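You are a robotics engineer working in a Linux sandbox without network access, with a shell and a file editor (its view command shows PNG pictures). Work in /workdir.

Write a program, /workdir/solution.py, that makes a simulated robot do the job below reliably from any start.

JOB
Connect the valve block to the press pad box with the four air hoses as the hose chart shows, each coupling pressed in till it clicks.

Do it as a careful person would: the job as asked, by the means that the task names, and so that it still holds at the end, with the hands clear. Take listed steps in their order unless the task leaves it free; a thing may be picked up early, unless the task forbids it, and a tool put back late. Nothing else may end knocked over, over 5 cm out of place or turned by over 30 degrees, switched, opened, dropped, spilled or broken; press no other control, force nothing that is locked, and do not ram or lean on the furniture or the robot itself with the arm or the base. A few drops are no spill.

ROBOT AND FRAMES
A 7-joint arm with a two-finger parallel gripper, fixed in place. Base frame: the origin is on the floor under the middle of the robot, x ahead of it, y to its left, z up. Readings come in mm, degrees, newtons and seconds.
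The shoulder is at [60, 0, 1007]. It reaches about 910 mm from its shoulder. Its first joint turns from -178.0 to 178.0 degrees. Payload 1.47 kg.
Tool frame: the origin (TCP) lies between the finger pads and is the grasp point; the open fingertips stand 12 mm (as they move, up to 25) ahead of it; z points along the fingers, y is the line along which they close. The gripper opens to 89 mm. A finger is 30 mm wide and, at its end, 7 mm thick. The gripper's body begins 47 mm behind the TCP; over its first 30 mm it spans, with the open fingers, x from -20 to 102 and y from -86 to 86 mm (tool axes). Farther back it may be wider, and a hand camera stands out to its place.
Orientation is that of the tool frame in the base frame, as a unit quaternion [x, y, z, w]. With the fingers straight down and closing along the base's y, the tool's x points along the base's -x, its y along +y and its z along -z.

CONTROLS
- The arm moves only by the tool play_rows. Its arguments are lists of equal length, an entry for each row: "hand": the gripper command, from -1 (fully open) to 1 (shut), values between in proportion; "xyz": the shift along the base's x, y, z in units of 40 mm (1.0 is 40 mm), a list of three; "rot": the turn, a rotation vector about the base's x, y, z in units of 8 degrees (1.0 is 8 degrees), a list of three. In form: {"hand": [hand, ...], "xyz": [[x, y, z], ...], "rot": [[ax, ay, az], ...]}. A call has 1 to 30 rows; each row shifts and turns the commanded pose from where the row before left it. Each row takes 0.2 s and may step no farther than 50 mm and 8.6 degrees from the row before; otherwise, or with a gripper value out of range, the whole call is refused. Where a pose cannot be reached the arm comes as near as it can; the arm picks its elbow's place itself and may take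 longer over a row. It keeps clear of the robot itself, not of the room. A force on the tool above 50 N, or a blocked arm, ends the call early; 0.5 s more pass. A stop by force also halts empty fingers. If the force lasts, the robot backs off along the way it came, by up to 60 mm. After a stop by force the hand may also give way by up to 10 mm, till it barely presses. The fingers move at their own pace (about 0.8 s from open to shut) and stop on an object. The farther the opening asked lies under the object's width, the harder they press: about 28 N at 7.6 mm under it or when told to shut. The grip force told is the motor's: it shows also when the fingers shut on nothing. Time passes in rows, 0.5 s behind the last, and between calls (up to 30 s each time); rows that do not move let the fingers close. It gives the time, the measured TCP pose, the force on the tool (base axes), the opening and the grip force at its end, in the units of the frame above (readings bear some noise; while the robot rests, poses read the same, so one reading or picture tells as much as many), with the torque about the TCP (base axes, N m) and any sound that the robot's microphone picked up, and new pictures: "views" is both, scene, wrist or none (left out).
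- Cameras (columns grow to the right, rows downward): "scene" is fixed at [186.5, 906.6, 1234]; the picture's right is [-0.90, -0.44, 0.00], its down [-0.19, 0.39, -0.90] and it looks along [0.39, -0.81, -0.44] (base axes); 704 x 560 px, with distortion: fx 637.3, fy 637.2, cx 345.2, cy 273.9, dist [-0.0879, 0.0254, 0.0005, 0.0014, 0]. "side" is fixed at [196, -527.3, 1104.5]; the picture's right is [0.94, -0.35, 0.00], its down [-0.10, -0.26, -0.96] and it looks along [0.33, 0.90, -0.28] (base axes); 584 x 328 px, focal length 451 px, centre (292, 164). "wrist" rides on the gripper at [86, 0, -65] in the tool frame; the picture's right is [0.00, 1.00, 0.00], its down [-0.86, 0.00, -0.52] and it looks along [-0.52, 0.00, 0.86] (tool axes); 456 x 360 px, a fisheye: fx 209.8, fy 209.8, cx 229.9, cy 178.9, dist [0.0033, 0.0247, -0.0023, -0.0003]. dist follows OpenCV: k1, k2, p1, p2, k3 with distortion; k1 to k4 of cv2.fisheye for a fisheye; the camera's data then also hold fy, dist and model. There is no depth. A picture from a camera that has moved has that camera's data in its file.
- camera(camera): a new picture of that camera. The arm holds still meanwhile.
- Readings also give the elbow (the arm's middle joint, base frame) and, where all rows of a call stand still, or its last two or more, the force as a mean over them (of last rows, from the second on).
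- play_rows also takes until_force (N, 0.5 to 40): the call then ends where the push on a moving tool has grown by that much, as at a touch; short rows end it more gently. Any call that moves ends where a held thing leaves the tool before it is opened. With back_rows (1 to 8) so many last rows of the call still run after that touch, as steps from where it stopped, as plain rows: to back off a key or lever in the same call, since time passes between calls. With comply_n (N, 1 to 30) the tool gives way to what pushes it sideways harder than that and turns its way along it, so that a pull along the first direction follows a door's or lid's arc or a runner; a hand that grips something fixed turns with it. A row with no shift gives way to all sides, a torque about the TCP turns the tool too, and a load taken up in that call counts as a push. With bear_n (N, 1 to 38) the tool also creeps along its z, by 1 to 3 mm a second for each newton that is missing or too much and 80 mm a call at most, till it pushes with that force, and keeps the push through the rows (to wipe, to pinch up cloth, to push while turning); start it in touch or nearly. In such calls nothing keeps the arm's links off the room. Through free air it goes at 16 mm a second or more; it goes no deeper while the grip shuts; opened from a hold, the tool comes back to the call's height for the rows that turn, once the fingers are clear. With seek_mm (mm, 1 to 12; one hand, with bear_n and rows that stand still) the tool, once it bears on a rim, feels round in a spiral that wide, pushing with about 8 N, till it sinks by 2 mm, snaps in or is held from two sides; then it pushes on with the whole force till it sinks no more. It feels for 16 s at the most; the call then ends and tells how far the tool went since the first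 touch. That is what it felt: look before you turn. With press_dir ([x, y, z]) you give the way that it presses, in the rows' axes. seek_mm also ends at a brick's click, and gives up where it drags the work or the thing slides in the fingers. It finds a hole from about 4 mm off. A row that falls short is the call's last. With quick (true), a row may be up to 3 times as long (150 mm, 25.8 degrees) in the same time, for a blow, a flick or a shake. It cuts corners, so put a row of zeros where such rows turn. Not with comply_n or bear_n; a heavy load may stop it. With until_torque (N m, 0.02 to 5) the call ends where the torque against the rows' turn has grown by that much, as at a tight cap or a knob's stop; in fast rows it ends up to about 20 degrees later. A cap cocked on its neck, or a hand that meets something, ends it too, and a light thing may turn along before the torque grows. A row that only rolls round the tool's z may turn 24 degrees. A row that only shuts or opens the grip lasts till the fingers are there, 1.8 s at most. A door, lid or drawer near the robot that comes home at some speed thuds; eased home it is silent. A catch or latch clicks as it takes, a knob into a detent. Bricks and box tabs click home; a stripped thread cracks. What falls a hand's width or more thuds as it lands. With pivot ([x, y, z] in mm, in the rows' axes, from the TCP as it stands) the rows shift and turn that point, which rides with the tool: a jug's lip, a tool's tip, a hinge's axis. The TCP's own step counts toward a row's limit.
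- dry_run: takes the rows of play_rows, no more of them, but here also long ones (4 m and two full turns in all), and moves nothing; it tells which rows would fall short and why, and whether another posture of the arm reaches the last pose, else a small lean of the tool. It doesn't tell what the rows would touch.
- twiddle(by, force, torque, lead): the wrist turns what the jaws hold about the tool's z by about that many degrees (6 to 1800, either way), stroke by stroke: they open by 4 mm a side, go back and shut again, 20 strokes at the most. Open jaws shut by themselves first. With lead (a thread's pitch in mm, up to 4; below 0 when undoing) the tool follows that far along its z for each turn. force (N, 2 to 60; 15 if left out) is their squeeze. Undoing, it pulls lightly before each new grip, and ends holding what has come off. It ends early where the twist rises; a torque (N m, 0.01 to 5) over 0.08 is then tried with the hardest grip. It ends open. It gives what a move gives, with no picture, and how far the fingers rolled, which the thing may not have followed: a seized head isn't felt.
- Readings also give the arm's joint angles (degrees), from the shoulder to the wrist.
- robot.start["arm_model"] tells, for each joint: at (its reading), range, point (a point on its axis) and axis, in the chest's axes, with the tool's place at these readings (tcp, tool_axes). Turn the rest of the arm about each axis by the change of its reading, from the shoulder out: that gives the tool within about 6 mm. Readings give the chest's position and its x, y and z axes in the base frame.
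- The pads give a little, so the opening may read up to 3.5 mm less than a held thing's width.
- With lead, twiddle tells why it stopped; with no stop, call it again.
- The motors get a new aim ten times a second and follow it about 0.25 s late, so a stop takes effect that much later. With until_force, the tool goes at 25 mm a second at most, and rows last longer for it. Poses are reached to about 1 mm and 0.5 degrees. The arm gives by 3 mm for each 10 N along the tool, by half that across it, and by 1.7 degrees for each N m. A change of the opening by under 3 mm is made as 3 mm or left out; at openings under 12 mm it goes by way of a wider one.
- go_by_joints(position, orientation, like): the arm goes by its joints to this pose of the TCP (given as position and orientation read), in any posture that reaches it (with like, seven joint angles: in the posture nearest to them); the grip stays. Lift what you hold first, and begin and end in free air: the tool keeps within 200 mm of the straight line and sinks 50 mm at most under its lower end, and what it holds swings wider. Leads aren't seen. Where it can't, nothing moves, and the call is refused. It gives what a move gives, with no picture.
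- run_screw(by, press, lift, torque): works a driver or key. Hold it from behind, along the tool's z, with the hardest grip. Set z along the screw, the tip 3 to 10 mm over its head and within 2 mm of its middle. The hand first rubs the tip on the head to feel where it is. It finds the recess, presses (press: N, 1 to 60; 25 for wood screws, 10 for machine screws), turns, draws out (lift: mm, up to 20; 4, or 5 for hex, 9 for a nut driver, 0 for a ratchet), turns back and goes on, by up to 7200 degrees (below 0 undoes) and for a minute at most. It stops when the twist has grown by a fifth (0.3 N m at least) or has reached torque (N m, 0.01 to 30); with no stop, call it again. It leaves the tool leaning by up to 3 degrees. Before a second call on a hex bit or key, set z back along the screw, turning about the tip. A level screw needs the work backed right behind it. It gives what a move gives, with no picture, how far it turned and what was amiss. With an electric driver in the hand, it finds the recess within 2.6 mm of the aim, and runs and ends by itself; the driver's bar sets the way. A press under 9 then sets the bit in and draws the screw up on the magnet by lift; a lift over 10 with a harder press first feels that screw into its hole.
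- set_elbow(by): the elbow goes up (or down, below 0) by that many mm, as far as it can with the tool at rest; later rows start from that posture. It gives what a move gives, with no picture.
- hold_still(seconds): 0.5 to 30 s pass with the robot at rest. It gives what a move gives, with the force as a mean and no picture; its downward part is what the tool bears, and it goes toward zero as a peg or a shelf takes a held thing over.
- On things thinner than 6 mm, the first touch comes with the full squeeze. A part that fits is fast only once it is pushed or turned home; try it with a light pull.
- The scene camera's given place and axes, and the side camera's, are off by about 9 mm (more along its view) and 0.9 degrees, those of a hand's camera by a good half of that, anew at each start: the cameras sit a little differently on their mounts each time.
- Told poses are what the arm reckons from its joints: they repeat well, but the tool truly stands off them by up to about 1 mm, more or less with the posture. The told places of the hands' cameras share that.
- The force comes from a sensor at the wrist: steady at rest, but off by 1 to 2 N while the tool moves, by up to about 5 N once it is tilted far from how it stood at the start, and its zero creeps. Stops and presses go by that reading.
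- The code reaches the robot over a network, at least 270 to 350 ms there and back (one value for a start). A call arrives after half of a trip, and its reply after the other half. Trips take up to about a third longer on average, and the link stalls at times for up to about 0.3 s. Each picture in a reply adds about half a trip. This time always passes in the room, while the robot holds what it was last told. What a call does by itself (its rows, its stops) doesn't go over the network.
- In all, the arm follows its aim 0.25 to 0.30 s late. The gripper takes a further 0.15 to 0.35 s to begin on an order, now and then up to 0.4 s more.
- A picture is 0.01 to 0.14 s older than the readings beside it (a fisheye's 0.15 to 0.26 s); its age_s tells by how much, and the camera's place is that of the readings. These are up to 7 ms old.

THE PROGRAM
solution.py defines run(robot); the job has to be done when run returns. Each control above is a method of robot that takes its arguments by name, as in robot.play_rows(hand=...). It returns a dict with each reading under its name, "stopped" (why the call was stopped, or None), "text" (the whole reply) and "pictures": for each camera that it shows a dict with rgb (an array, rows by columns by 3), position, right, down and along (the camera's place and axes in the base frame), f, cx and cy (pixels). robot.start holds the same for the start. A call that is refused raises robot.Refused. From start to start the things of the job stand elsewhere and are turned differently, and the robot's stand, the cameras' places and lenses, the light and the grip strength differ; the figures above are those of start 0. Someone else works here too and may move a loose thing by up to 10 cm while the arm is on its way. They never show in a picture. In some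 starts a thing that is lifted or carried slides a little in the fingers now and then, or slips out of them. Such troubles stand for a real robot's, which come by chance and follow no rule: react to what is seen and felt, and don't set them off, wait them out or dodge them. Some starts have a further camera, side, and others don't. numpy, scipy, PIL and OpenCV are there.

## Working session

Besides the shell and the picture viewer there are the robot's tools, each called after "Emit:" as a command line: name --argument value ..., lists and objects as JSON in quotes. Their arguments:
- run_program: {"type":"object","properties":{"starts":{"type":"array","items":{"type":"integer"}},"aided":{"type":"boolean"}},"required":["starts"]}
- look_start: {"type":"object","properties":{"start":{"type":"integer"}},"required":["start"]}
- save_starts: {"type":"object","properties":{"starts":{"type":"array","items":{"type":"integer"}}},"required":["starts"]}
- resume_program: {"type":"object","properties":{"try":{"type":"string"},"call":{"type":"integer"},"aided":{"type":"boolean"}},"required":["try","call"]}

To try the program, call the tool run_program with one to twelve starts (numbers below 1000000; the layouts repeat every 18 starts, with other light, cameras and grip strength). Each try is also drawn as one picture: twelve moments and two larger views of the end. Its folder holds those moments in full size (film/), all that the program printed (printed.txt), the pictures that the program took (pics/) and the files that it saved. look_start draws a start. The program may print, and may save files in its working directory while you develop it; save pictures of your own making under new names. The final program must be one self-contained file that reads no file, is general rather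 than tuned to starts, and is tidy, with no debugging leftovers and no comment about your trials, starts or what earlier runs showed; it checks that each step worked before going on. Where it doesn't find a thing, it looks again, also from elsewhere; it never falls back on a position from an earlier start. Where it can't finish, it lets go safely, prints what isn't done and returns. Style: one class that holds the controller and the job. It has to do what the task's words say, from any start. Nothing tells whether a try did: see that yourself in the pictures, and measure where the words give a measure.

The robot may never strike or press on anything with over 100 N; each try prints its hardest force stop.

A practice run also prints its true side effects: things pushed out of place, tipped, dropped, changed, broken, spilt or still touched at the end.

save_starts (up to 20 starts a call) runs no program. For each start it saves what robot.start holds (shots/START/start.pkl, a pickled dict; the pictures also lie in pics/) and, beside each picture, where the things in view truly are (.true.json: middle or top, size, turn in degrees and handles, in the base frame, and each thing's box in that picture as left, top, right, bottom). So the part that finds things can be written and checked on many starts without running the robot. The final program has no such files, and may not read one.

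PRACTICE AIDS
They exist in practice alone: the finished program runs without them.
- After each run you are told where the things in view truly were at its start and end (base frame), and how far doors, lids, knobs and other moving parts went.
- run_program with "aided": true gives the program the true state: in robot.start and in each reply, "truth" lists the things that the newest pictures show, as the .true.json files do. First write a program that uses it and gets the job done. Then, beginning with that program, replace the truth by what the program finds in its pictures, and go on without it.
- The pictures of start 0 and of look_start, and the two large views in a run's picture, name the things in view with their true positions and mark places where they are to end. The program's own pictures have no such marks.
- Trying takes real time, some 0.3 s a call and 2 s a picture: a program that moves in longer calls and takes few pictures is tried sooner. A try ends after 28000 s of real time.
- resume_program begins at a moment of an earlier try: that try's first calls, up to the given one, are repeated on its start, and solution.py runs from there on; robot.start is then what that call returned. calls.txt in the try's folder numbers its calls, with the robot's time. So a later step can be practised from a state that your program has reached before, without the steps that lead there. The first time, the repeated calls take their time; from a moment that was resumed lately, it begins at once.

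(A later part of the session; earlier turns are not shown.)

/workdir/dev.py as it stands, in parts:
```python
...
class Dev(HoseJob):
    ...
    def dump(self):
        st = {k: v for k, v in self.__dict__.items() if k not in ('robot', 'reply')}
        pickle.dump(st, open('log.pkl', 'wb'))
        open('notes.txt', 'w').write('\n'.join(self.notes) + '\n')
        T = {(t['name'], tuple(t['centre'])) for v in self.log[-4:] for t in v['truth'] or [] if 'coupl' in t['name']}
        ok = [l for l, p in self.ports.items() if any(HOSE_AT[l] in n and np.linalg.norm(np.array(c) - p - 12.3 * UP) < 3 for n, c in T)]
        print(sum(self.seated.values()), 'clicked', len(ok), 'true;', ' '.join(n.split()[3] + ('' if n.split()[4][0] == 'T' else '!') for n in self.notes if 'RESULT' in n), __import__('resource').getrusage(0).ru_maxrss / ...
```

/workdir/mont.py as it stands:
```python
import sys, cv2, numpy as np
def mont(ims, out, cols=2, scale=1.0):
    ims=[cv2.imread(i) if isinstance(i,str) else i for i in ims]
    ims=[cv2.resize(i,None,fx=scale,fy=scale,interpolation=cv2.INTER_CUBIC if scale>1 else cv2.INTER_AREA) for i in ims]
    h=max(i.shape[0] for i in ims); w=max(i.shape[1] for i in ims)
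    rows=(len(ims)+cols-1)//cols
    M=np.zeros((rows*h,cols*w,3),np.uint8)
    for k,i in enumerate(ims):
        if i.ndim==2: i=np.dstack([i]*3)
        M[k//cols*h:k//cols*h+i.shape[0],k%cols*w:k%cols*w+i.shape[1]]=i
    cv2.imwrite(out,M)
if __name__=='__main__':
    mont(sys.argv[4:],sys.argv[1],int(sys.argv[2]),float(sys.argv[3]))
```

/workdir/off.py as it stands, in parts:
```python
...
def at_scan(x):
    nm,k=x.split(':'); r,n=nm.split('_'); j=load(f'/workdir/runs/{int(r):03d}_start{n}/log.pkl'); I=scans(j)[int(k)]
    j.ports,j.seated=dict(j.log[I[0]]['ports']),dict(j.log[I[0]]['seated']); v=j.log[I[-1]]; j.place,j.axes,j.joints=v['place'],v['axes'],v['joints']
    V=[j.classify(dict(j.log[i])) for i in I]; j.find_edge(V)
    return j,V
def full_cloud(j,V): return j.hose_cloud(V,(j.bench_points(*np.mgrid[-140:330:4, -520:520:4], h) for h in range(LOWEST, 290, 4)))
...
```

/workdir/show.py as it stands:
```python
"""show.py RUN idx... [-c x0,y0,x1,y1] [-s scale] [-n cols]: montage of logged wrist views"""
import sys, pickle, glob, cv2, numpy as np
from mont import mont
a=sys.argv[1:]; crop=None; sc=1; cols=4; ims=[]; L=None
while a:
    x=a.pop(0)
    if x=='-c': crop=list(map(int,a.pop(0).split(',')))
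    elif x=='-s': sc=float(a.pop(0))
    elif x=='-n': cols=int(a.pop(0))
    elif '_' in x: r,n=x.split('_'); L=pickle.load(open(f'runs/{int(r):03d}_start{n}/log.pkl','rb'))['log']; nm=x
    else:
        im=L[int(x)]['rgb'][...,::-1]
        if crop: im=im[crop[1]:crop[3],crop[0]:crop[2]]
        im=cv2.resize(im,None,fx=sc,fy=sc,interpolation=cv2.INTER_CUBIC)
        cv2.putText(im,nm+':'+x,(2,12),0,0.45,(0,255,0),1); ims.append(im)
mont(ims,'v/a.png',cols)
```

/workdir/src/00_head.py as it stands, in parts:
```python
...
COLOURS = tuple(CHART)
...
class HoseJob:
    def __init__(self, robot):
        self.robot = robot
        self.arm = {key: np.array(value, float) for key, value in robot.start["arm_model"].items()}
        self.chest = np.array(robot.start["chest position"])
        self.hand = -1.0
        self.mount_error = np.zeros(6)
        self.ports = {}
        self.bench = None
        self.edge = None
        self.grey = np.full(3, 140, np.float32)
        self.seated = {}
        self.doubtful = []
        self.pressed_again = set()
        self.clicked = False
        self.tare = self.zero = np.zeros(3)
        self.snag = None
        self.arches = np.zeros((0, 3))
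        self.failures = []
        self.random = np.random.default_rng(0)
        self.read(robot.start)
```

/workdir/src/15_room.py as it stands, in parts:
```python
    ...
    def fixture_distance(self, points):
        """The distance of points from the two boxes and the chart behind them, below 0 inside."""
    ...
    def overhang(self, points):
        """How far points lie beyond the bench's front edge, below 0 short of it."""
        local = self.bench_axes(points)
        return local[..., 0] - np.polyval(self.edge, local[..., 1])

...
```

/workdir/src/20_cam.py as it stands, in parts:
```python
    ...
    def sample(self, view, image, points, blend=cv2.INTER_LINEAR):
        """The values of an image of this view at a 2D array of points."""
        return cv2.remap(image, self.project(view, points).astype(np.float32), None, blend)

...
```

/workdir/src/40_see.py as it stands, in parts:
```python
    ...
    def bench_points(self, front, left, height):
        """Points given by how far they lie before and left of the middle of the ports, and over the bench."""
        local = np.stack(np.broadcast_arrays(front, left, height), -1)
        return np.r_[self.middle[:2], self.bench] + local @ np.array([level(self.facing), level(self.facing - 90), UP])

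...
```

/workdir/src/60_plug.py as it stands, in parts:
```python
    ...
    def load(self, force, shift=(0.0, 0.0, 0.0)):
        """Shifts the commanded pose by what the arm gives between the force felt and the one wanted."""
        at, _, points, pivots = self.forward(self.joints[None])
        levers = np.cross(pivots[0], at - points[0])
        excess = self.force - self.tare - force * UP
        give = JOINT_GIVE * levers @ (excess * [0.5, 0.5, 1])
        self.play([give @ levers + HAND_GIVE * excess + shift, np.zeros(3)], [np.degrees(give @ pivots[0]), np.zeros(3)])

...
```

View /workdir/v/a.png

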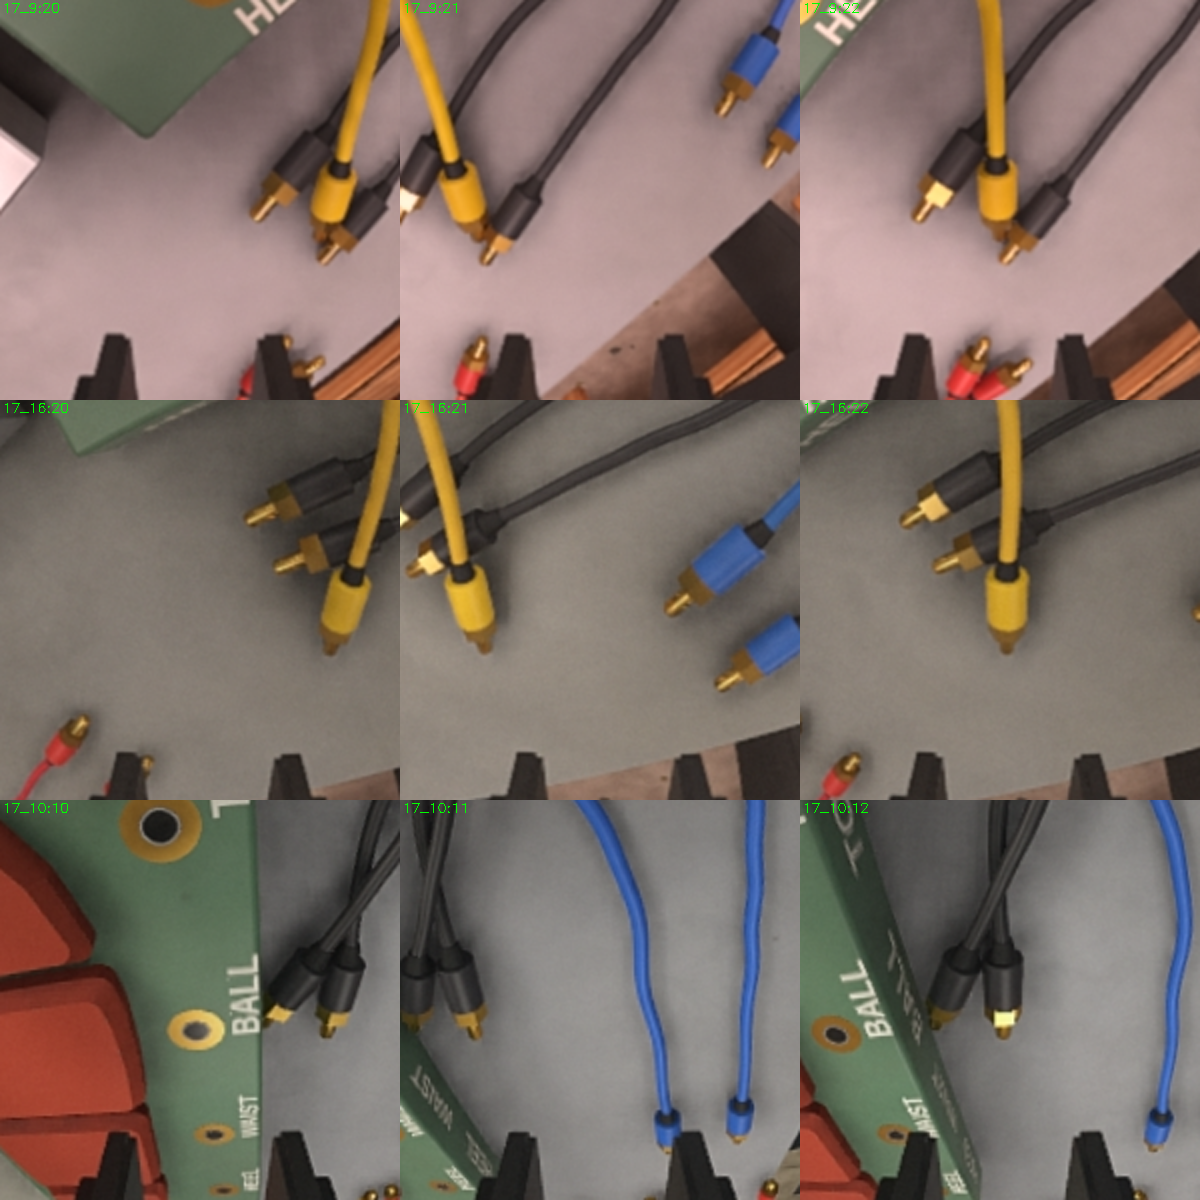

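```bash
cd /workdir && sed -n '/pick yellow 0.86/,/RESULT/p' runs/017_start15/notes.txt | cut -c1-120 | tr -s ' ' | head -34; sed -n '/pick black 0.66/,/scene 5/p' runs/017_start17/notes.txt | cut -c1-120 | tr -s ' ' | head -50; python show.py -c 130,100,330,340 -s 1.5 -n 6 17_15 12 13 14 15 17_17 43 44 45 46 51 52 17_10 90
```

```text
[112|13] pick yellow 0.86 [67.5 67.6 8.1] [-0.1 -1. 0. ] 165 0 6.7 1.4 28.3 28 6.4
[123|13] down [-0.5 -0.2 -0.6]
[126|13] gap 15.6 [0.2 0.2 0.1]
[161|14] box HEEL 4 [1 1 1 1] 4.0 [0. 0. 0.]
[161|14] hold 0.4 0.0 -1.2 -0.63
[178|15] in [-35.3 3.1 23.5] [-0.1 -0.2 -0.2] 27.2
[178|15] bear [-35.3 3.1 23.5] [-0.1 -0.2 -0.2] 15.1 False
[179|15] bore [-7.7 0.7 16.6] [-0.1 -0.2 0.2] 15.1 False
[179|15] bear [-7.7 0.7 16.6] [-0.1 -0.2 0.2] 15.1 False
[180|15] bear [-2.9 -0. 13.1] [-1.7 0.4 7.1] 15.1 False
[185|15] bore [-0.1 0.1 12.5] [-0.3 -0.2 11.3] 15.1 False
[185|15] bear [-0.1 0.1 12.5] [-0.3 -0.2 11.3] 15.1 False
[186|15] bear [-0.1 -0. 12.5] [-0.4 -0.2 17.4] 15.1 False
[190|15] bear [ 1.2 0.5 11.7] [ 2.7 -0.2 20.4] 15.6 False
[192|15] bear [ 1.1 0.5 11.7] [ 3.7 0.4 21.9] 15.6 False
[196|15] bear [ 3.3 1. 10.4] [ 5.9 0.5 24.2] 15.1 False
[197|15] bore [ 3.2 1.1 10.4] [11.9 1. 27.2] 15.6 False
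[210|15] bear [ 0.3 -0.3 0.7] [-0.2 -0.2 0.5] 10.4 False
[211|15] bear [-1.4 -0.3 -4.5] [-0.5 -0.1 0.8] 10.4 False
[211|15] bore [-1.4 -0.3 -4.5] [-0.5 -0.1 0.8] 10.4 False
[223|16] RESULT yellow TOE True
[617|44] pick black 0.66 [ 128. -241.2 7.6] [-0.9 -0.4 -0. ] 158 0 6.7 0.7 8.6 20 0.0
[628|44] down [ 0.1 -0.6 3.8]
[631|44] wiggled [ 0.2 -0.8 3.3] [0.9 0.8 4.3]
[635|44] gap 15.2 [0.7 0.3 0.1]
[653|45] box HEEL 3 [1 0 1 1] 3.2 [-0. 0.2 0. ]
[653|45] hold -0.5 3.0 -1.29 -0.96
[669|46] in [-1.5 0.4 2.5] [-1.9 1.1 4.9] 2.9
[669|46] bear [-1.5 0.4 2.5] [-1.9 1.1 4.9] 15.2 False
[670|46] bore [-1.5 0.5 2.5] [-4.2 1.9 13.3] 15.2 False
[670|46] bear [-1.5 0.5 2.5] [-4.2 1.9 13.3] 15.2 False
[672|46] bear [-1.5 0.4 2.5] [-5.5 3.1 14.2] 15.2 False
[676|46] bore [-2.3 1. -0.7] [-5.7 2.9 11.1] 15.2 False
[676|46] bear [-2.3 1. -0.7] [-5.7 2.9 11.1] 15.2 False
[676|46] bore [-2.3 1. -0.7] [-5.7 2.9 11.1] 15.2 False
[687|46] bear [ 0.2 -0.1 -0.5] [-0.1 -0.1 0.4] 10.3 False
[688|46] bear [-1.6 0.2 -4.1] [ 0.1 -0.2 0.6] 10.3 False
[688|46] bore [-1.6 0.2 -4.1] [ 0.1 -0.2 0.6] 10.3 False
[700|47] RESULT black BALL True
[743|51] box 1 2 [0 1 1 0] 4.0 [0. 0. 0.]
[743|51] box HEEL 2 [1 0 0 1] 3.2 [0.3 0.1 0. ]
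[743|51] SEAT BALL False 0.48 [-0.8 6.7 9.8] False
[743|51] scene 4
[761|52] box HEEL 2 [1 0 0 1] 3.0 [0. 0. 0.]
[770|52] bear [-0.1 0.2 5.8] [-1.3 0.2 1.1] 0.0 False
[771|52] STOPPED stopped in row 2: the held thing left the tool; the commanded pose is now the measured one
[771|52] bear [-4. 1.1 -4.6] [-2. 0.2 0.8] 0.0 False
[771|52] bore [-4. 1.1 -4.6] [-2. 0.2 0.8] 0.0 False
[781|52] bear [0.2 0.2 0.3] [-0.7 0. 0.2] 9.9 False
[782|52] bear [-2. 1.1 -4.2] [-0.4 -0.3 -0.2] 9.9 False
[782|52] bore [-2. 1.1 -4.2] [-0.4 -0.3 -0.2] 9.9 False
[844|57] box 1 2 [0 1 1 0] 4.0 [0. 0. 0.]
[844|57] box HEEL 2 [1 0 0 1] 3.2 [0. 0. 0.]
[844|57] SEAT BALL False 0.36 [-2.5 3.7 4.3] False
[844|57] scene 5
```

View /workdir/v/a.png

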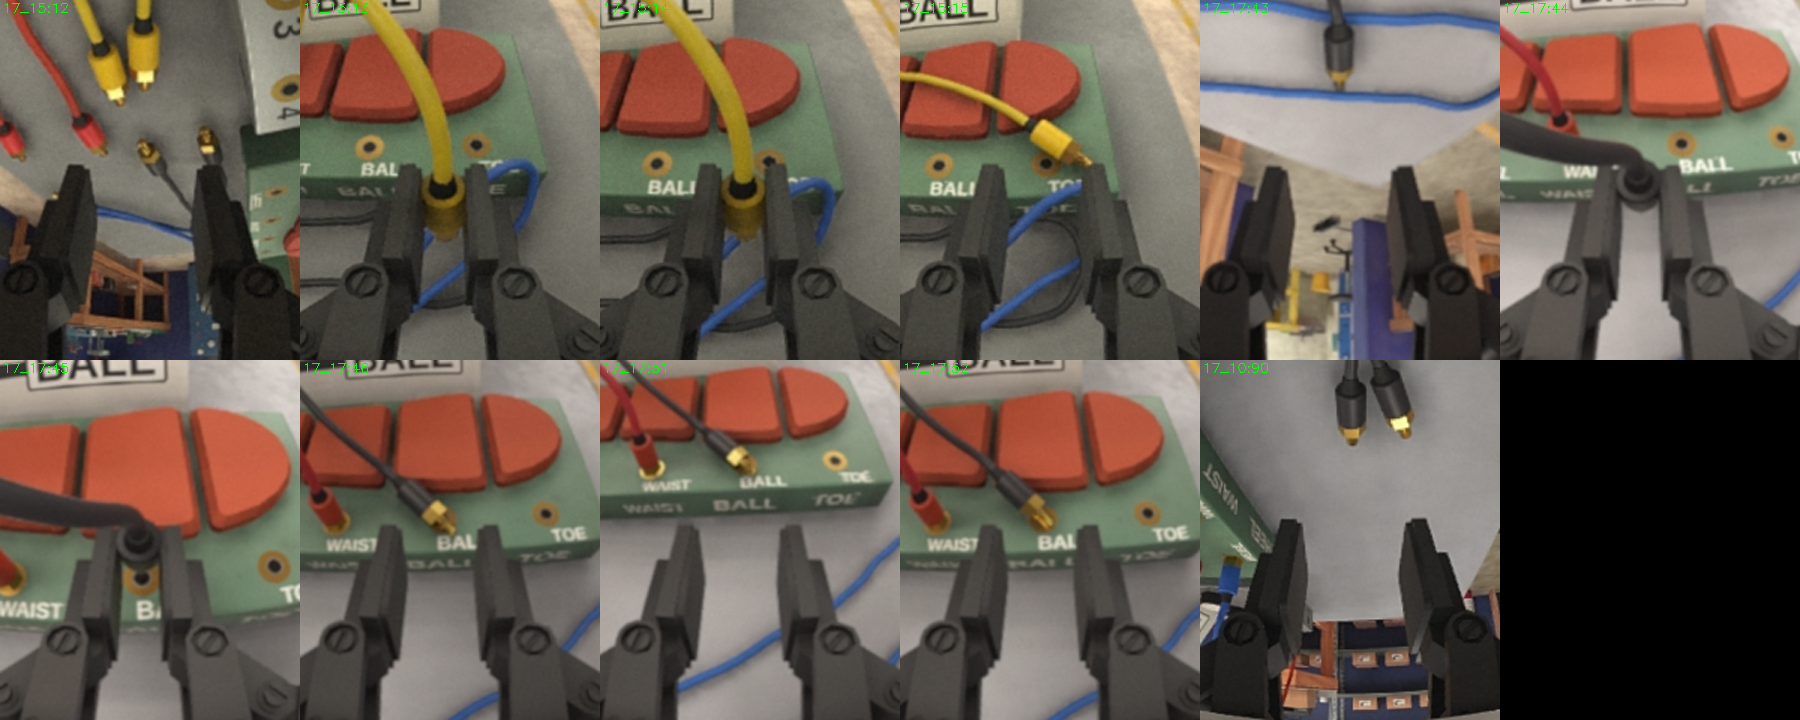

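```bash
cd /workdir && python - <<'EOF'
import pickle,numpy as np
np.set_printoptions(precision=1,suppress=True,linewidth=200)
L=pickle.load(open('runs/017_start15/log.pkl','rb'))
for t,sh,tu,n,o,a,b in L['trace']:
    if 140<t<182: print(int(t),sh,None if tu is None else tu.round(),n,o,b[0]-a[0],a[3].round(),b[2])
for k in range(9,18):
    L=pickle.load(open(f'runs/017_start{k}/log.pkl','rb'))
    print(k,[(int(t),int(np.linalg.norm(b[0]-a[0]-sh))) for t,sh,tu,n,o,a,b in L['trace'] if np.linalg.norm(b[0]-a[0]-sh)>13])
EOF
awk '$0 ~ /1(6[0-9]|7[0-2])\.[0-9]/' runs/017_start15/calls.txt | cut -c1-200 | head
```

```text
150 [  54.7 -224.   -24.1] [  0.  -0. -30.] 16 {'until_force': 4.0} [  54.6 -223.5  -24.3] [ 29.  -9.   5. 134.  27.  30. -46.] [-0.5 -0.5 -0.7]
151 [0. 0. 0.] [0. 0. 0.] 1 {'until_force': 4.0} [0.  0.2 0.1] [ 14. -15.  -5. 146.  24.  23. -41.] [-0.5 -0.5 -0.8]
152 [0. 0. 0.] [0. 0. 0.] 1 {'until_force': 4.0} [0. 0. 0.] [ 14. -15.  -5. 146.  24.  23. -41.] [-0.4 -0.4 -0.9]
156 [ 14.9   7.5 -87. ] [  8. -19. -18.] 7 {'until_force': 4.0} [ 15.    6.7 -86.7] [ 14. -15.  -5. 146.  24.  23. -41.] [-0.9 -0.5 -0.6]
158 [-0.1  0.8 -0.3] [-0.  0.  0.] 1 {'until_force': 4.0} [-0.3  1.3  0.3] [  50.    2.  -38.  139.  174.   12. -173.] [-1.1 -0.7 -0.7]
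160 [ 26.9  30.7 -31.9] [  5. -24.  -0.] 5 {'until_force': 4.0} [ 20.   22.4 -23.6] [  50.    2.  -38.  139.  174.   11. -173.] [-1.3 -0.4 -0.7]
164 [ 32.2 -12.4 -22.9] [ 1. -7. -0.] 3 {'until_force': 4.0} [ 5.8 -2.9 -4.3] [ 100.   50.  -76.  148.  175.   46. -126.] [-1.1 -1.2 -1.3]
165 [ 60.7  -2.2 -20.6] [ 1. -5.  0.] 5 {'until_force': 4.0} [ 7.3  0.8 -0.4] [111.  95. -72. 148. 175.  51. -80.] [-0.7 -0.7 -0.6]
172 [ 53.5  -3.2 -35.4] [ 1. -5.  0.] 33 {'until_force': 3} [21.3  0.4 -7. ] [111.  99. -72. 147. 175.  52. -75.] [-0.8 -0.7 -0.6]
173 [-0.2  0.2 -2.5] [-0.  0.  0.] 2 {} [ 0.   0.2 -2.4] [109. 107. -72. 143. 175.  52. -68.] [-0.8 -0.7 -0.2]
176 [ 0. -0.  0.] None 10 {} [-0.5  0.   0.1] [109. 106. -72. 143. 176.  52. -70.] [-0.8 -0.7 -0.6]
178 [-0.4  0.2 -3.6] [-0.  0.  0.] 2 {} [-0.1  0.1 -3.6] [107. 100. -73. 143. 176.  51. -76.] [-0.8 -0.8 -0.7]
179 [27.7 -2.  -6.7] [-0.  0.  0.] 2 {} [27.7 -2.4 -6.9] [109. 105. -72. 142. 175.  52. -70.] [-0.8 -0.8 -0.3]
180 [ 5.3 -0.2 -7.9] [-0.  1.  0.] 2 {} [ 4.8 -0.7 -3.5] [101. 102. -73. 137. 175.  52. -76.] [-2.4 -0.2  6.6]
9 [(189, 17), (208, 16), (564, 15), (735, 18), (888, 14), (1049, 16), (1369, 17), (1527, 14)]
10 [(619, 23), (644, 24), (795, 16), (883, 23), (915, 186), (930, 138), (1103, 13), (1257, 13), (1472, 37), (1660, 14)]
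11 [(187, 14), (346, 13), (519, 14), (697, 17), (873, 19), (1187, 16)]
12 [(180, 14), (336, 23), (357, 18), (872, 15), (1018, 16), (1355, 13), (1515, 19), (1534, 13), (1621, 17), (1632, 21), (1649, 24)]
13 [(155, 23), (181, 16), (389, 19), (557, 20), (711, 16), (1048, 26), (1070, 19), (1225, 16), (1367, 16)]
14 [(191, 16), (353, 16), (683, 13), (851, 25), (872, 26), (1275, 15), (1277, 66), (1426, 19)]
15 [(160, 13), (164, 33), (165, 57), (172, 43), (198, 17), (553, 20), (819, 14), (1011, 49), (1028, 117), (1843, 18), (2191, 16), (2365, 22)]
16 [(283, 13), (556, 15), (722, 15), (1051, 13), (1510, 16)]
17 [(209, 127), (210, 183), (342, 16), (1489, 15), (1514, 14)]
65 160.5 s play_rows
66 161.9 s hold_still
67 162.3 s camera
68 164.3 s play_rows
69 165.5 s play_rows
70 166.9 s hold_still
71 167.3 s camera
72 170.8 s play_rows
73 172.5 s play_rows
450 1162.3 s play_rows
```

```bash
cd /workdir && python - <<'EOF'
import pickle,numpy as np
np.set_printoptions(precision=0,suppress=True,linewidth=200)
print(pickle.load(open('shots/0/start.pkl','rb'))['arm_model'])
def tr(k,a0,a1):
    L=pickle.load(open(f'runs/017_start{k}/log.pkl','rb')); print('--',k)
    for t,sh,tu,n,o,a,b in L['trace']:
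        if a0<t<a1 and np.linalg.norm(sh)>3: print(int(t),a[0].astype(int),a[3].astype(int),'lean',int(np.degrees(np.arccos(-a[1][2,2]))),n,int(np.linalg.norm(b[0]-a[0]-sh)))
tr(17,150,230); tr(14,1255,1290)
for k in range(9,18):
    L=pickle.load(open(f'runs/017_start{k}/log.pkl','rb'))
    print(k,' '.join('%s'%v['joints'][[2,3,4,5]].astype(int) for v,u in zip(L['log'][1:],L['log']) if v['tag']=='held' and u['tag']!='held').replace('  ',' ').replace('  ',' ').replace('[ ','['))
EOF
```

```text
{'at': [-28.79, -31.84, 7.38, 125.19, 3.88, 86.43, 157.26], 'range': [[-175.0, 175.0], [-116.0, 118.0], [-175.0, 175.0], [-3.0, 181.0], [-175.0, 175.0], [-95.0, 178.0], [-175.0, 175.0]], 'point': [[60.0, 0.0, 0.0], [60.0, 0.0, 0.0], [-75.4, 74.4, 248.9], [-33.4, 59.0, 276.4], [288.3, -70.2, 332.3], [288.3, -70.2, 332.3], [358.3, -99.6, 235.3]], 'axis': [[0.0, 0.0, 1.0], [0.4817, 0.8764, 0.0], [-0.4623, 0.2541, 0.8496], [0.3821, 0.9216, -0.0677], [0.9204, -0.3861, -0.0621], [0.3869, 0.9221, -0.0001], [0.0001, -0.0002, -1.0]], 'slides': [False, False, False, False, False, False, False], 'tcp': [358.4, -99.7, 85.5], 'tool_axes': [[-1.0, 0.0003, -0.0001], [0.0003, 1.0, -0.0002], [0.0001, -0.0002, -1.0]]}
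-- 17
151 [ 439 -106  946] [ -8 -27 -10 154   6  31 -25] lean 23 7 0
155 [ 456 -109  859] [ 25  -3 -41 170   0 -32  -3] lean 44 5 0
160 [493 -93 827] [ 21  45 -30 160   3 -86  24] lean 68 3 1
162 [ 505 -123  811] [ 16  50 -31 154  -1 -87  25] lean 68 3 1
166 [ 540 -129  810] [ 15  50 -31 148  -2 -82  25] lean 68 8 6
180 [ 539 -130  795] [ 13  53 -30 147  -1 -83  25] lean 68 2 3
186 [ 540 -130  793] [ 13  54 -29 146   0 -84  25] lean 68 2 3
191 [ 540 -130  787] [ 13  54 -29 146  -1 -83  25] lean 67 2 10
198 [ 540 -130  788] [ 13  54 -29 146  -2 -82  25] lean 67 5 0
205 [ 486 -117  812] [ 15  50 -31 158  -2 -89  24] lean 67 7 1
209 [398 -97 841] [ 60 -12 -73 181  13 -44 -18] lean 44 10 127
210 [396 -96 851] [ 45 -20 -51 180  31 -36 -31] lean 42 13 183
223 [ 339 -216  978] [-47 -39   4 155  20  45 -42] lean 22 10 1
-- 14
1267 [560 139 961] [  14   16   20  104  132  -44 -101] lean 35 13 0
1275 [545 319 961] [ 34  38  25  74 124 -65 -90] lean 36 4 15
1277 [571 312 975] [  32   61   35   26  130  -86 -118] lean 21 6 66
9 [-28 139 174 45] [-74 130 -10 -43] [3 128 -151 43] [52 142 6 -75] [4 117 -142 40] [-28 141 13 -64] [10 142 11 -72] [-61 118 8 -32]
10 [-134 151 3 -79] [-77 128 -14 -38] [-2 114 -133 40] [-2 141 -157 46] [39 146 15 -82] [-79 110 -32 -22] [-23 151 6 -76] [-68 136 -1 -44]
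11 [4 128 -142 45] [46 147 12 -84] [33 145 -158 48] [-83 101 -60 -17] [0 121 -138 41] [-6 151 5 -77] [6 113 -131 43] [-11 139 -152 45]
12 [2 126 -137 44] [4 147 11 -73] [-42 148 -1 -73] [-37 117 50 -44] [-5 108 -121 40] [-7 135 -155 42] [129 144 16 -69] [-73 106 7 -11]
13 [-62 140 175 46] [-39 108 -121 17] [-4 122 -136 41] [-12 142 5 -69] [-45 142 5 -63] [-70 100 -22 -7] [-4 105 -120 41] [-21 138 17 -63]
14 [-25 137 171 43] [-75 126 -2 -34] [43 139 10 -74] [-83 102 -51 -20] [-5 109 -130 38] [-43 140 5 -63] [-60 138 175 43] [-9 120 -138 29]
15 [-75 148 174 46] [130 148 9 -63] [-31 105 -130 26] [-1 123 -142 40] [-41 146 6 -83] [-6 149 10 -73] [-6 128 -147 41] [14 139 -154 45] [-17 116 -140 43]
16 [-30 142 174 44] [-69 131 -7 -50] [13 121 -150 41] [-65 145 0 -60] [7 128 -161 40] [-10 146 1 -72] [-6 145 9 -71] [-74 122 -10 -40]
17 [-30 160 3 -86] [11 140 -144 50] [120 158 7 -67] [102 160 175 53] [-128 158 -15 -88] [36 146 -149 54] [39 156 11 -92] [36 151 -153 53] [-18 158 166 65]
```

```bash
cd /workdir && awk -F'[][|]' '$2>=1440&&$2<=1640' runs/017_start15/notes.txt | grep -v box | cut -c1-100 | tr -s ' '; python scenes.py w420 n4 17_15 0 1 9 10 15 16 18 19
```

```text
[1449|88] scene 10
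[1449|88] option black 0.67 [ 25. 139. 8.] [-0.3 1. -0. ] None
[1449|88] spot black [ 25. 119. 8.] [-0.3 1. -0. ] None
[1449|88] spot black [ 25. 144. 8.] [-0.3 1. -0. ] None
[1449|88] spot black [24. 87. 9.] [-0.2 1. -0. ] None
[1449|88] spot black [25. 57. 9.] [-0.2 1. -0. ] None
[1449|88] spot black [28. 27. 11.] [-0.1 1. -0.1] None
[1449|88] spot black [33. -2. 14.] [-0.1 1. 0.1] None
[1495|92] scene 11
[1495|92] option black 0.69 [ 25. 140. 8.] [-0.3 1. 0. ] None
[1495|92] spot black [ 25. 120. 8.] [-0.3 1. 0. ] None
[1495|92] spot black [ 26. 145. 8.] [-0.3 1. 0. ] None
[1495|92] spot black [25. 87. 8.] [-0.2 1. -0. ] None
[1495|92] spot black [25. 57. 9.] [-0.2 1. -0. ] None
[1495|92] spot black [28. 28. 11.] [-0.1 1. -0.1] None
[1495|92] spot black [33. -2. 14.] [-0.1 1. -0. ] None
[1540|96] scene 12
[1540|96] option black 0.69 [ 26. 140. 8.] [-0.3 1. 0. ] None
[1540|96] spot black [ 25. 120. 8.] [-0.3 1. 0. ] None
[1540|96] spot black [ 26. 145. 8.] [-0.3 1. 0. ] None
[1540|96] spot black [24. 87. 8.] [-0.2 1. -0. ] None
[1540|96] spot black [27. 57. 9.] [-0.2 1. -0.1] None
[1540|96] spot black [28. 28. 11.] [-0.1 1. -0.1] None
[1540|96] spot black [33. -2. 15.] [-0.1 1. -0. ] None
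[1586|100] scene 13
[1586|100] option black 0.68 [ 25. 140. 8.] [-0.3 1. 0. ] None
[1586|100] spot black [ 25. 120. 8.] [-0.3 1. 0. ] None
[1586|100] spot black [ 25. 145. 8.] [-0.3 1. 0. ] None
[1586|100] spot black [25. 87. 8.] [-0.3 1. -0.1] None
[1586|100] spot black [26. 57. 9.] [-0.2 1. -0. ] None
[1586|100] spot black [28. 28. 11.] [-0.1 1. -0.1] None
[1586|100] spot black [33. -2. 13.] [-0.1 1. -0. ] None
[1632|104] scene 14
[1632|104] option black 0.68 [ 26. 139. 8.] [-0.3 1. 0. ] None
[1632|104] spot black [ 25. 119. 8.] [-0.3 1. 0. ] None
[1632|104] spot black [ 26. 144. 8.] [-0.3 1. 0. ] None
[1632|104] spot black [24. 87. 8.] [-0.2 1. -0. ] None
[1632|104] spot black [25. 57. 9.] [-0.2 1. -0.1] None
[1632|104] spot black [28. 27. 12.] [-0.1 1. -0.1] 4.8
[1632|104] spot black [34. -2. 15.] [-0.1 1. -0.1] None
```

View /workdir/v/a.png

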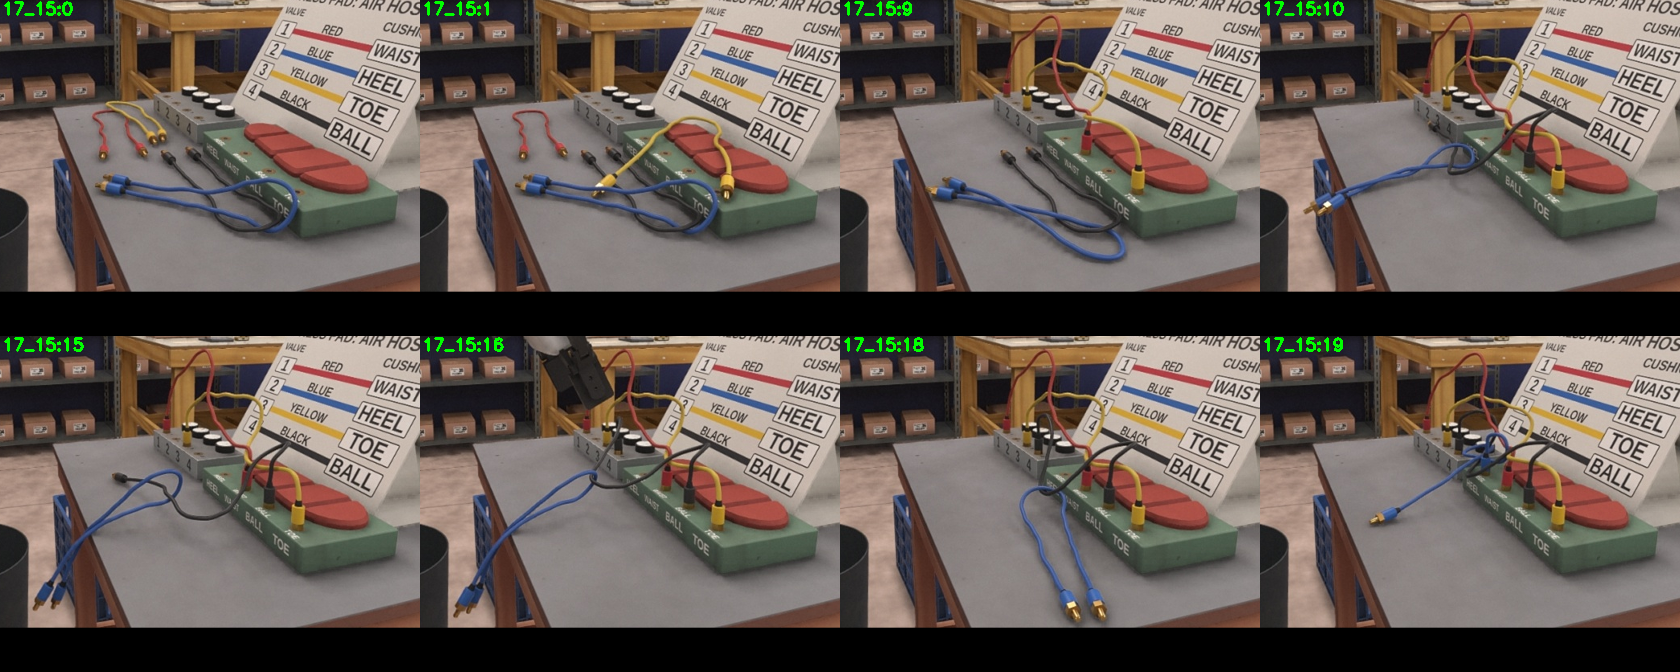

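```bash
cd /workdir && cat off.py | cut -c1-220; cat > t33.py <<'EOF'
from off import *
from mont import mont
from multiprocessing import Pool
def f(nm):
    j,L=load(nm); views=at_scan(j,L,0); cloud=full_cloud(j,views); out=nm
    for a,b in (('red','yellow'),('blue','black')):
        A,B=[cloud[0][(cloud[1]==COLOURS.index(c))&(j.fixture_distance(cloud[0])>4)&(j.overhang(cloud[0])<0)] for c in(a,b)]
        pr=cKDTree(A[:,:2]).sparse_distance_matrix(cKDTree(B[:,:2]),9,output_type='ndarray'); r=A[pr['i'],2]-B[pr['j'],2]; r=r[abs(r)<60]
        out+=f' {a} n{len(r)} {r.mean() if len(r) else 0:.1f} {(r>6).sum()-(r<-6).sum()};'
    G=j.bench_points(*np.mgrid[0:260:1.,450:-450:-1.],5); ims=[j.sample(v,v['rgb'],G)[...,::-1] for v in views]; d=np.array([np.linalg.norm(G-v['position'],axis=-1)+999*(1-j.sample(v,v['open'],G)) for v in views])
    im=np.choose(d.argmin(0)[...,None],ims).copy(); cv2.putText(im,nm,(400,14),0,.5,(0,255,0)); pickle.dump(cloud,open(f'/tmp/cloud{nm}.pkl','wb'))
    return out,im
with Pool(2) as P: R=P.map(f,[f'17_{k}' for k in range(9,18)]+[f'16_{k}' for k in range(9)])
for r in R: print(r[0])
mont([r[1] for r in R],'v/a.png',3)
EOF
python t33.py
```

```text
"""offline helpers: load a logged state into a HoseJob built from the current sources"""
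import glob, pickle, time, sys
exec(''.join(open(f).read() for f in sorted(glob.glob('/workdir/src/*.py'))))
from mont import mont
np.set_printoptions(precision=2, suppress=True, linewidth=200, legacy="1.25")
def load(path):
    class R: start = pickle.load(open('/workdir/shots/4/start.pkl', 'rb'))
    j = HoseJob(R)
    j.__dict__.update(pickle.load(open(path, 'rb')))
    return j
def up(im, k=2): return cv2.resize(im, None, fx=k, fy=k, interpolation=cv2.INTER_CUBIC)
def cls(v): return np.clip((v['classes']@np.array([(0,0,255),(255,80,0),(0,220,255),(255,255,255)]))*v['open'][...,None]+(1-v['open'][...,None])*[0,60,0],0,255).astype(np.uint8)
HoseJob.note = lambda self, *a: print(*a)
def draw_hold(j, v, hold, k=5, box=(180,190,265,280)):
    im=up(np.clip(np.sqrt(v['rgb'][box[1]:box[3],box[0]:box[2],::-1]/255.)*290,0,255).astype(np.uint8),k)
    s,a=hold; n=np.cross(a,[0,-1,0]); t=np.radians(np.arange(0,360,15))[:,None]
    for al,r in ((0,6.9),(-8,7.7),(-30,7.7),(-30,4.3),(-37,4.3)):
        P=s+j.scale*(al*a+r*(np.cos(t)*n+np.sin(t)*[0,1,0]))
        for p in j.project(v,v['place']+P@v['axes'].T):
            cv2.circle(im,tuple(((p-box[:2]+.5)*k).astype(int).tolist()),1,(0,255,0) if al in(0,-37) else (255,0,255),-1)
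    return im
def draw_coupling(j, v, c, k=5, half=36):
    m=j.project(v,c['seat']-12*c['axis']).round().astype(int); o=m-half
    im=cv2.warpAffine(v['rgb'][...,::-1],np.array([[k,0,-k*o[0]],[0,k,-k*o[1]]],float),(2*half*k,)*2,flags=cv2.INTER_CUBIC)
    a=c['axis']; ray=j.camera_pose(v)[0]-c['seat']; s=unit(np.cross(a,ray)); n=np.cross(s,a); t=np.radians(np.arange(-90,91,30))[:,None]
    for al,r in ((NIPPLE_END,3.2),(0,6.9),(NUT_END,7.7),(SLEEVE_END,7.7),(BOOT_END,4.3)):
        for p in j.project(v,c['seat']+j.scale*(al*a+r*(np.cos(t)*n+np.sin(t)*s))):
            cv2.circle(im,tuple(((p-o)*k).round().astype(int).tolist()),1,(0,255,0),-1)
    return im
def truth_c(v,p): return min((np.array(t['centre']) for t in v['truth'] if 'coupl' in t['name']),key=lambda c:np.linalg.norm(c-p))
def scans(j):
    out=[]
    for i,v in enumerate(j.log):
        if v['tag']=='scan':
            if out and out[-1][-1]==i-1 and len(out[-1])<4: out[-1].append(i)
            else: out.append([i])
    return out
def at_scan(x):
    nm,k=x.split(':'); r,n=nm.split('_'); j=load(f'/workdir/runs/{int(r):03d}_start{n}/log.pkl'); I=scans(j)[int(k)]
    j.ports,j.seated=dict(j.log[I[0]]['ports']),dict(j.log[I[0]]['seated']); v=j.log[I[-1]]; j.place,j.axes,j.joints=v['place'],v['axes'],v['joints']
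    V=[j.classify(dict(j.log[i])) for i in I]; j.find_edge(V)
    return j,V
def full_cloud(j,V): return j.hose_cloud(V,(j.bench_points(*np.mgrid[-140:330:4, -520:520:4], h) for h in range(LOWEST, 290, 4)))
def draw_cloud(j,cloud):
    im=np.full((520,700,3),200,np.uint8); B=j.bench_axes(cloud[0]); col=np.array([(0,0,255),(255,80,0),(0,200,255),(0,0,0)])
    for b,k in zip(B,cloud[1]):
        u=int(350-b[1]*.7)
        for w in (int(200-b[2]*.7),int(300+b[0]*.7)): cv2.circle(im,(u,w),1,col[k].tolist(),-1)
    for b in j.bench_axes(np.array(list(j.ports.values()))):
        for w in (int(200-b[2]*.7),int(300+b[0]*.7)): cv2.circle(im,(int(350-b[1]*.7),w),4,(0,150,0),1)
    return immultiprocessing.pool.RemoteTraceback: 
"""
Traceback (most recent call last):
  File "/workdir/t33.py", line 5, in f
    j,L=load(nm); views=at_scan(j,L,0); cloud=full_cloud(j,views); out=nm
        ~~~~^^^^
  File "/workdir/off.py", line 9, in load
    j.__dict__.update(pickle.load(open(path, 'rb')))
                                  ~~~~^^^^^^^^^^^^
FileNotFoundError: [Errno 2] No such file or directory: '17_12'
"""

The above exception was the direct cause of the following exception:

Traceback (most recent call last):
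  File "/workdir/t33.py", line 13, in <module>
    with Pool(2) as P: R=P.map(f,[f'17_{k}' for k in range(9,18)]+[f'16_{k}' for k in range(9)])
                         ~~~~~^^^^^^^^^^^^^^^^^^^^^^^^^^^^^^^^^^^^^^^^^^^^^^^^^^^^^^^^^^^^^^^^^^
FileNotFoundError: [Errno 2] No such file or directory: '17_12'
```

```bash
cd /workdir && sed -i "s/j,L=load(nm); views=at_scan(j,L,0)/j,views=at_scan(nm+':0')/; s/0:260:1.,450:-450:-1./0:260:1.3,450:-450:-1.3/; s/(400,14)/(300,14)/" t33.py && python t33.py
```

```text
multiprocessing.pool.RemoteTraceback: 
"""
Traceback (most recent call last):
  File "/workdir/t33.py", line 5, in f
    j,views=at_scan(nm+':0'); cloud=full_cloud(j,views); out=nm
            ~~~~~~~^^^^^^^^^
  File "/workdir/off.py", line 39, in at_scan
    nm,k=x.split(':'); r,n=nm.split('_'); j=load(f'/workdir/runs/{int(r):03d}_start{n}/log.pkl'); I=scans(j)[int(k)]
                                            ~~~~^^^^^^^^^^^^^^^^^^^^^^^^^^^^^^^^^^^^^^^^^^^^^^^^
  File "/workdir/off.py", line 9, in load
    j.__dict__.update(pickle.load(open(path, 'rb')))
                                  ~~~~^^^^^^^^^^^^
FileNotFoundError: [Errno 2] No such file or directory: '/workdir/runs/016_start5/log.pkl'
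"""

The above exception was the direct cause of the following exception:

Traceback (most recent call last):
  File "/workdir/t33.py", line 13, in <module>
    with Pool(2) as P: R=P.map(f,[f'17_{k}' for k in range(9,18)]+[f'16_{k}' for k in range(9)])
                         ~~~~~^^^^^^^^^^^^^^^^^^^^^^^^^^^^^^^^^^^^^^^^^^^^^^^^^^^^^^^^^^^^^^^^^^
FileNotFoundError: [Errno 2] No such file or directory: '/workdir/runs/016_start5/log.pkl'
```

View /workdir/v/a.png

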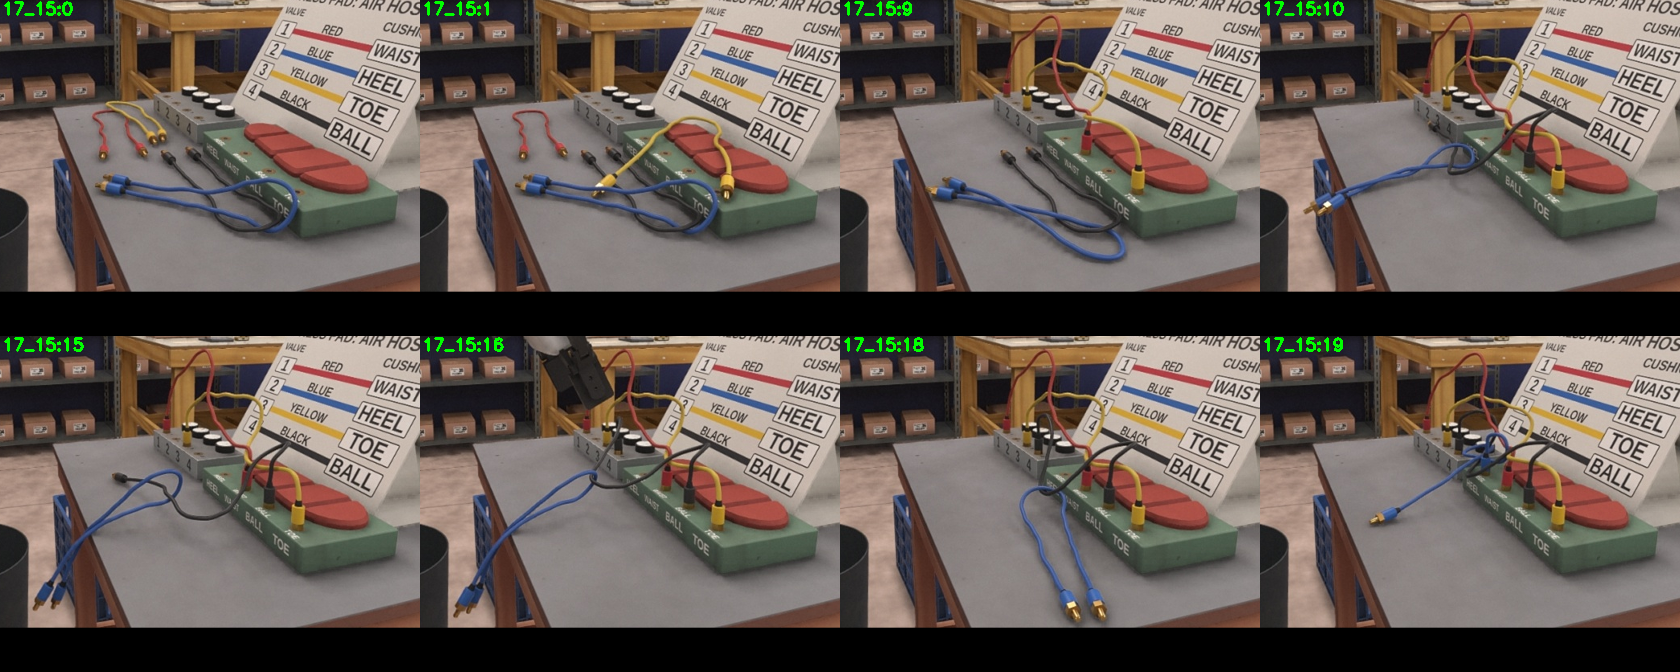

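```bash
cd /workdir && sed -i "s/for k in range(9)\])/for k in range(9) if glob.glob(f'runs\/016_start{k}')])/" t33.py && python t33.py 2>&1 | tail -20
```

```text
17_9 red n531 4.6 148; blue n29 14.2 24;
17_10 red n1360 8.3 614; blue n575 -4.9 -294;
17_11 red n421 4.4 121; blue n0 0.0 0;
17_12 red n948 -2.3 -41; blue n1070 6.0 416;
17_13 red n1283 -3.1 -153; blue n206 17.0 191;
17_14 red n14003 -10.2 -5599; blue n38 11.8 31;
17_15 red n1658 -7.0 -480; blue n7892 20.0 4241;
17_16 red n1061 7.0 506; blue n828 5.4 286;
17_17 red n276 3.8 67; blue n1962 -3.4 -167;
16_0 red n2044 -1.7 -24; blue n1479 -7.7 -628;
16_1 red n1575 -2.5 -187; blue n339 -0.8 2;
16_2 red n871 6.0 348; blue n441 19.2 360;
16_3 red n3701 -9.9 -1712; blue n853 7.3 117;
16_4 red n2976 -0.3 318; blue n1038 -2.6 -10;
16_6 red n5037 7.6 1582; blue n1069 2.8 206;
16_7 red n2519 -2.5 -308; blue n186 -2.0 -14;
```

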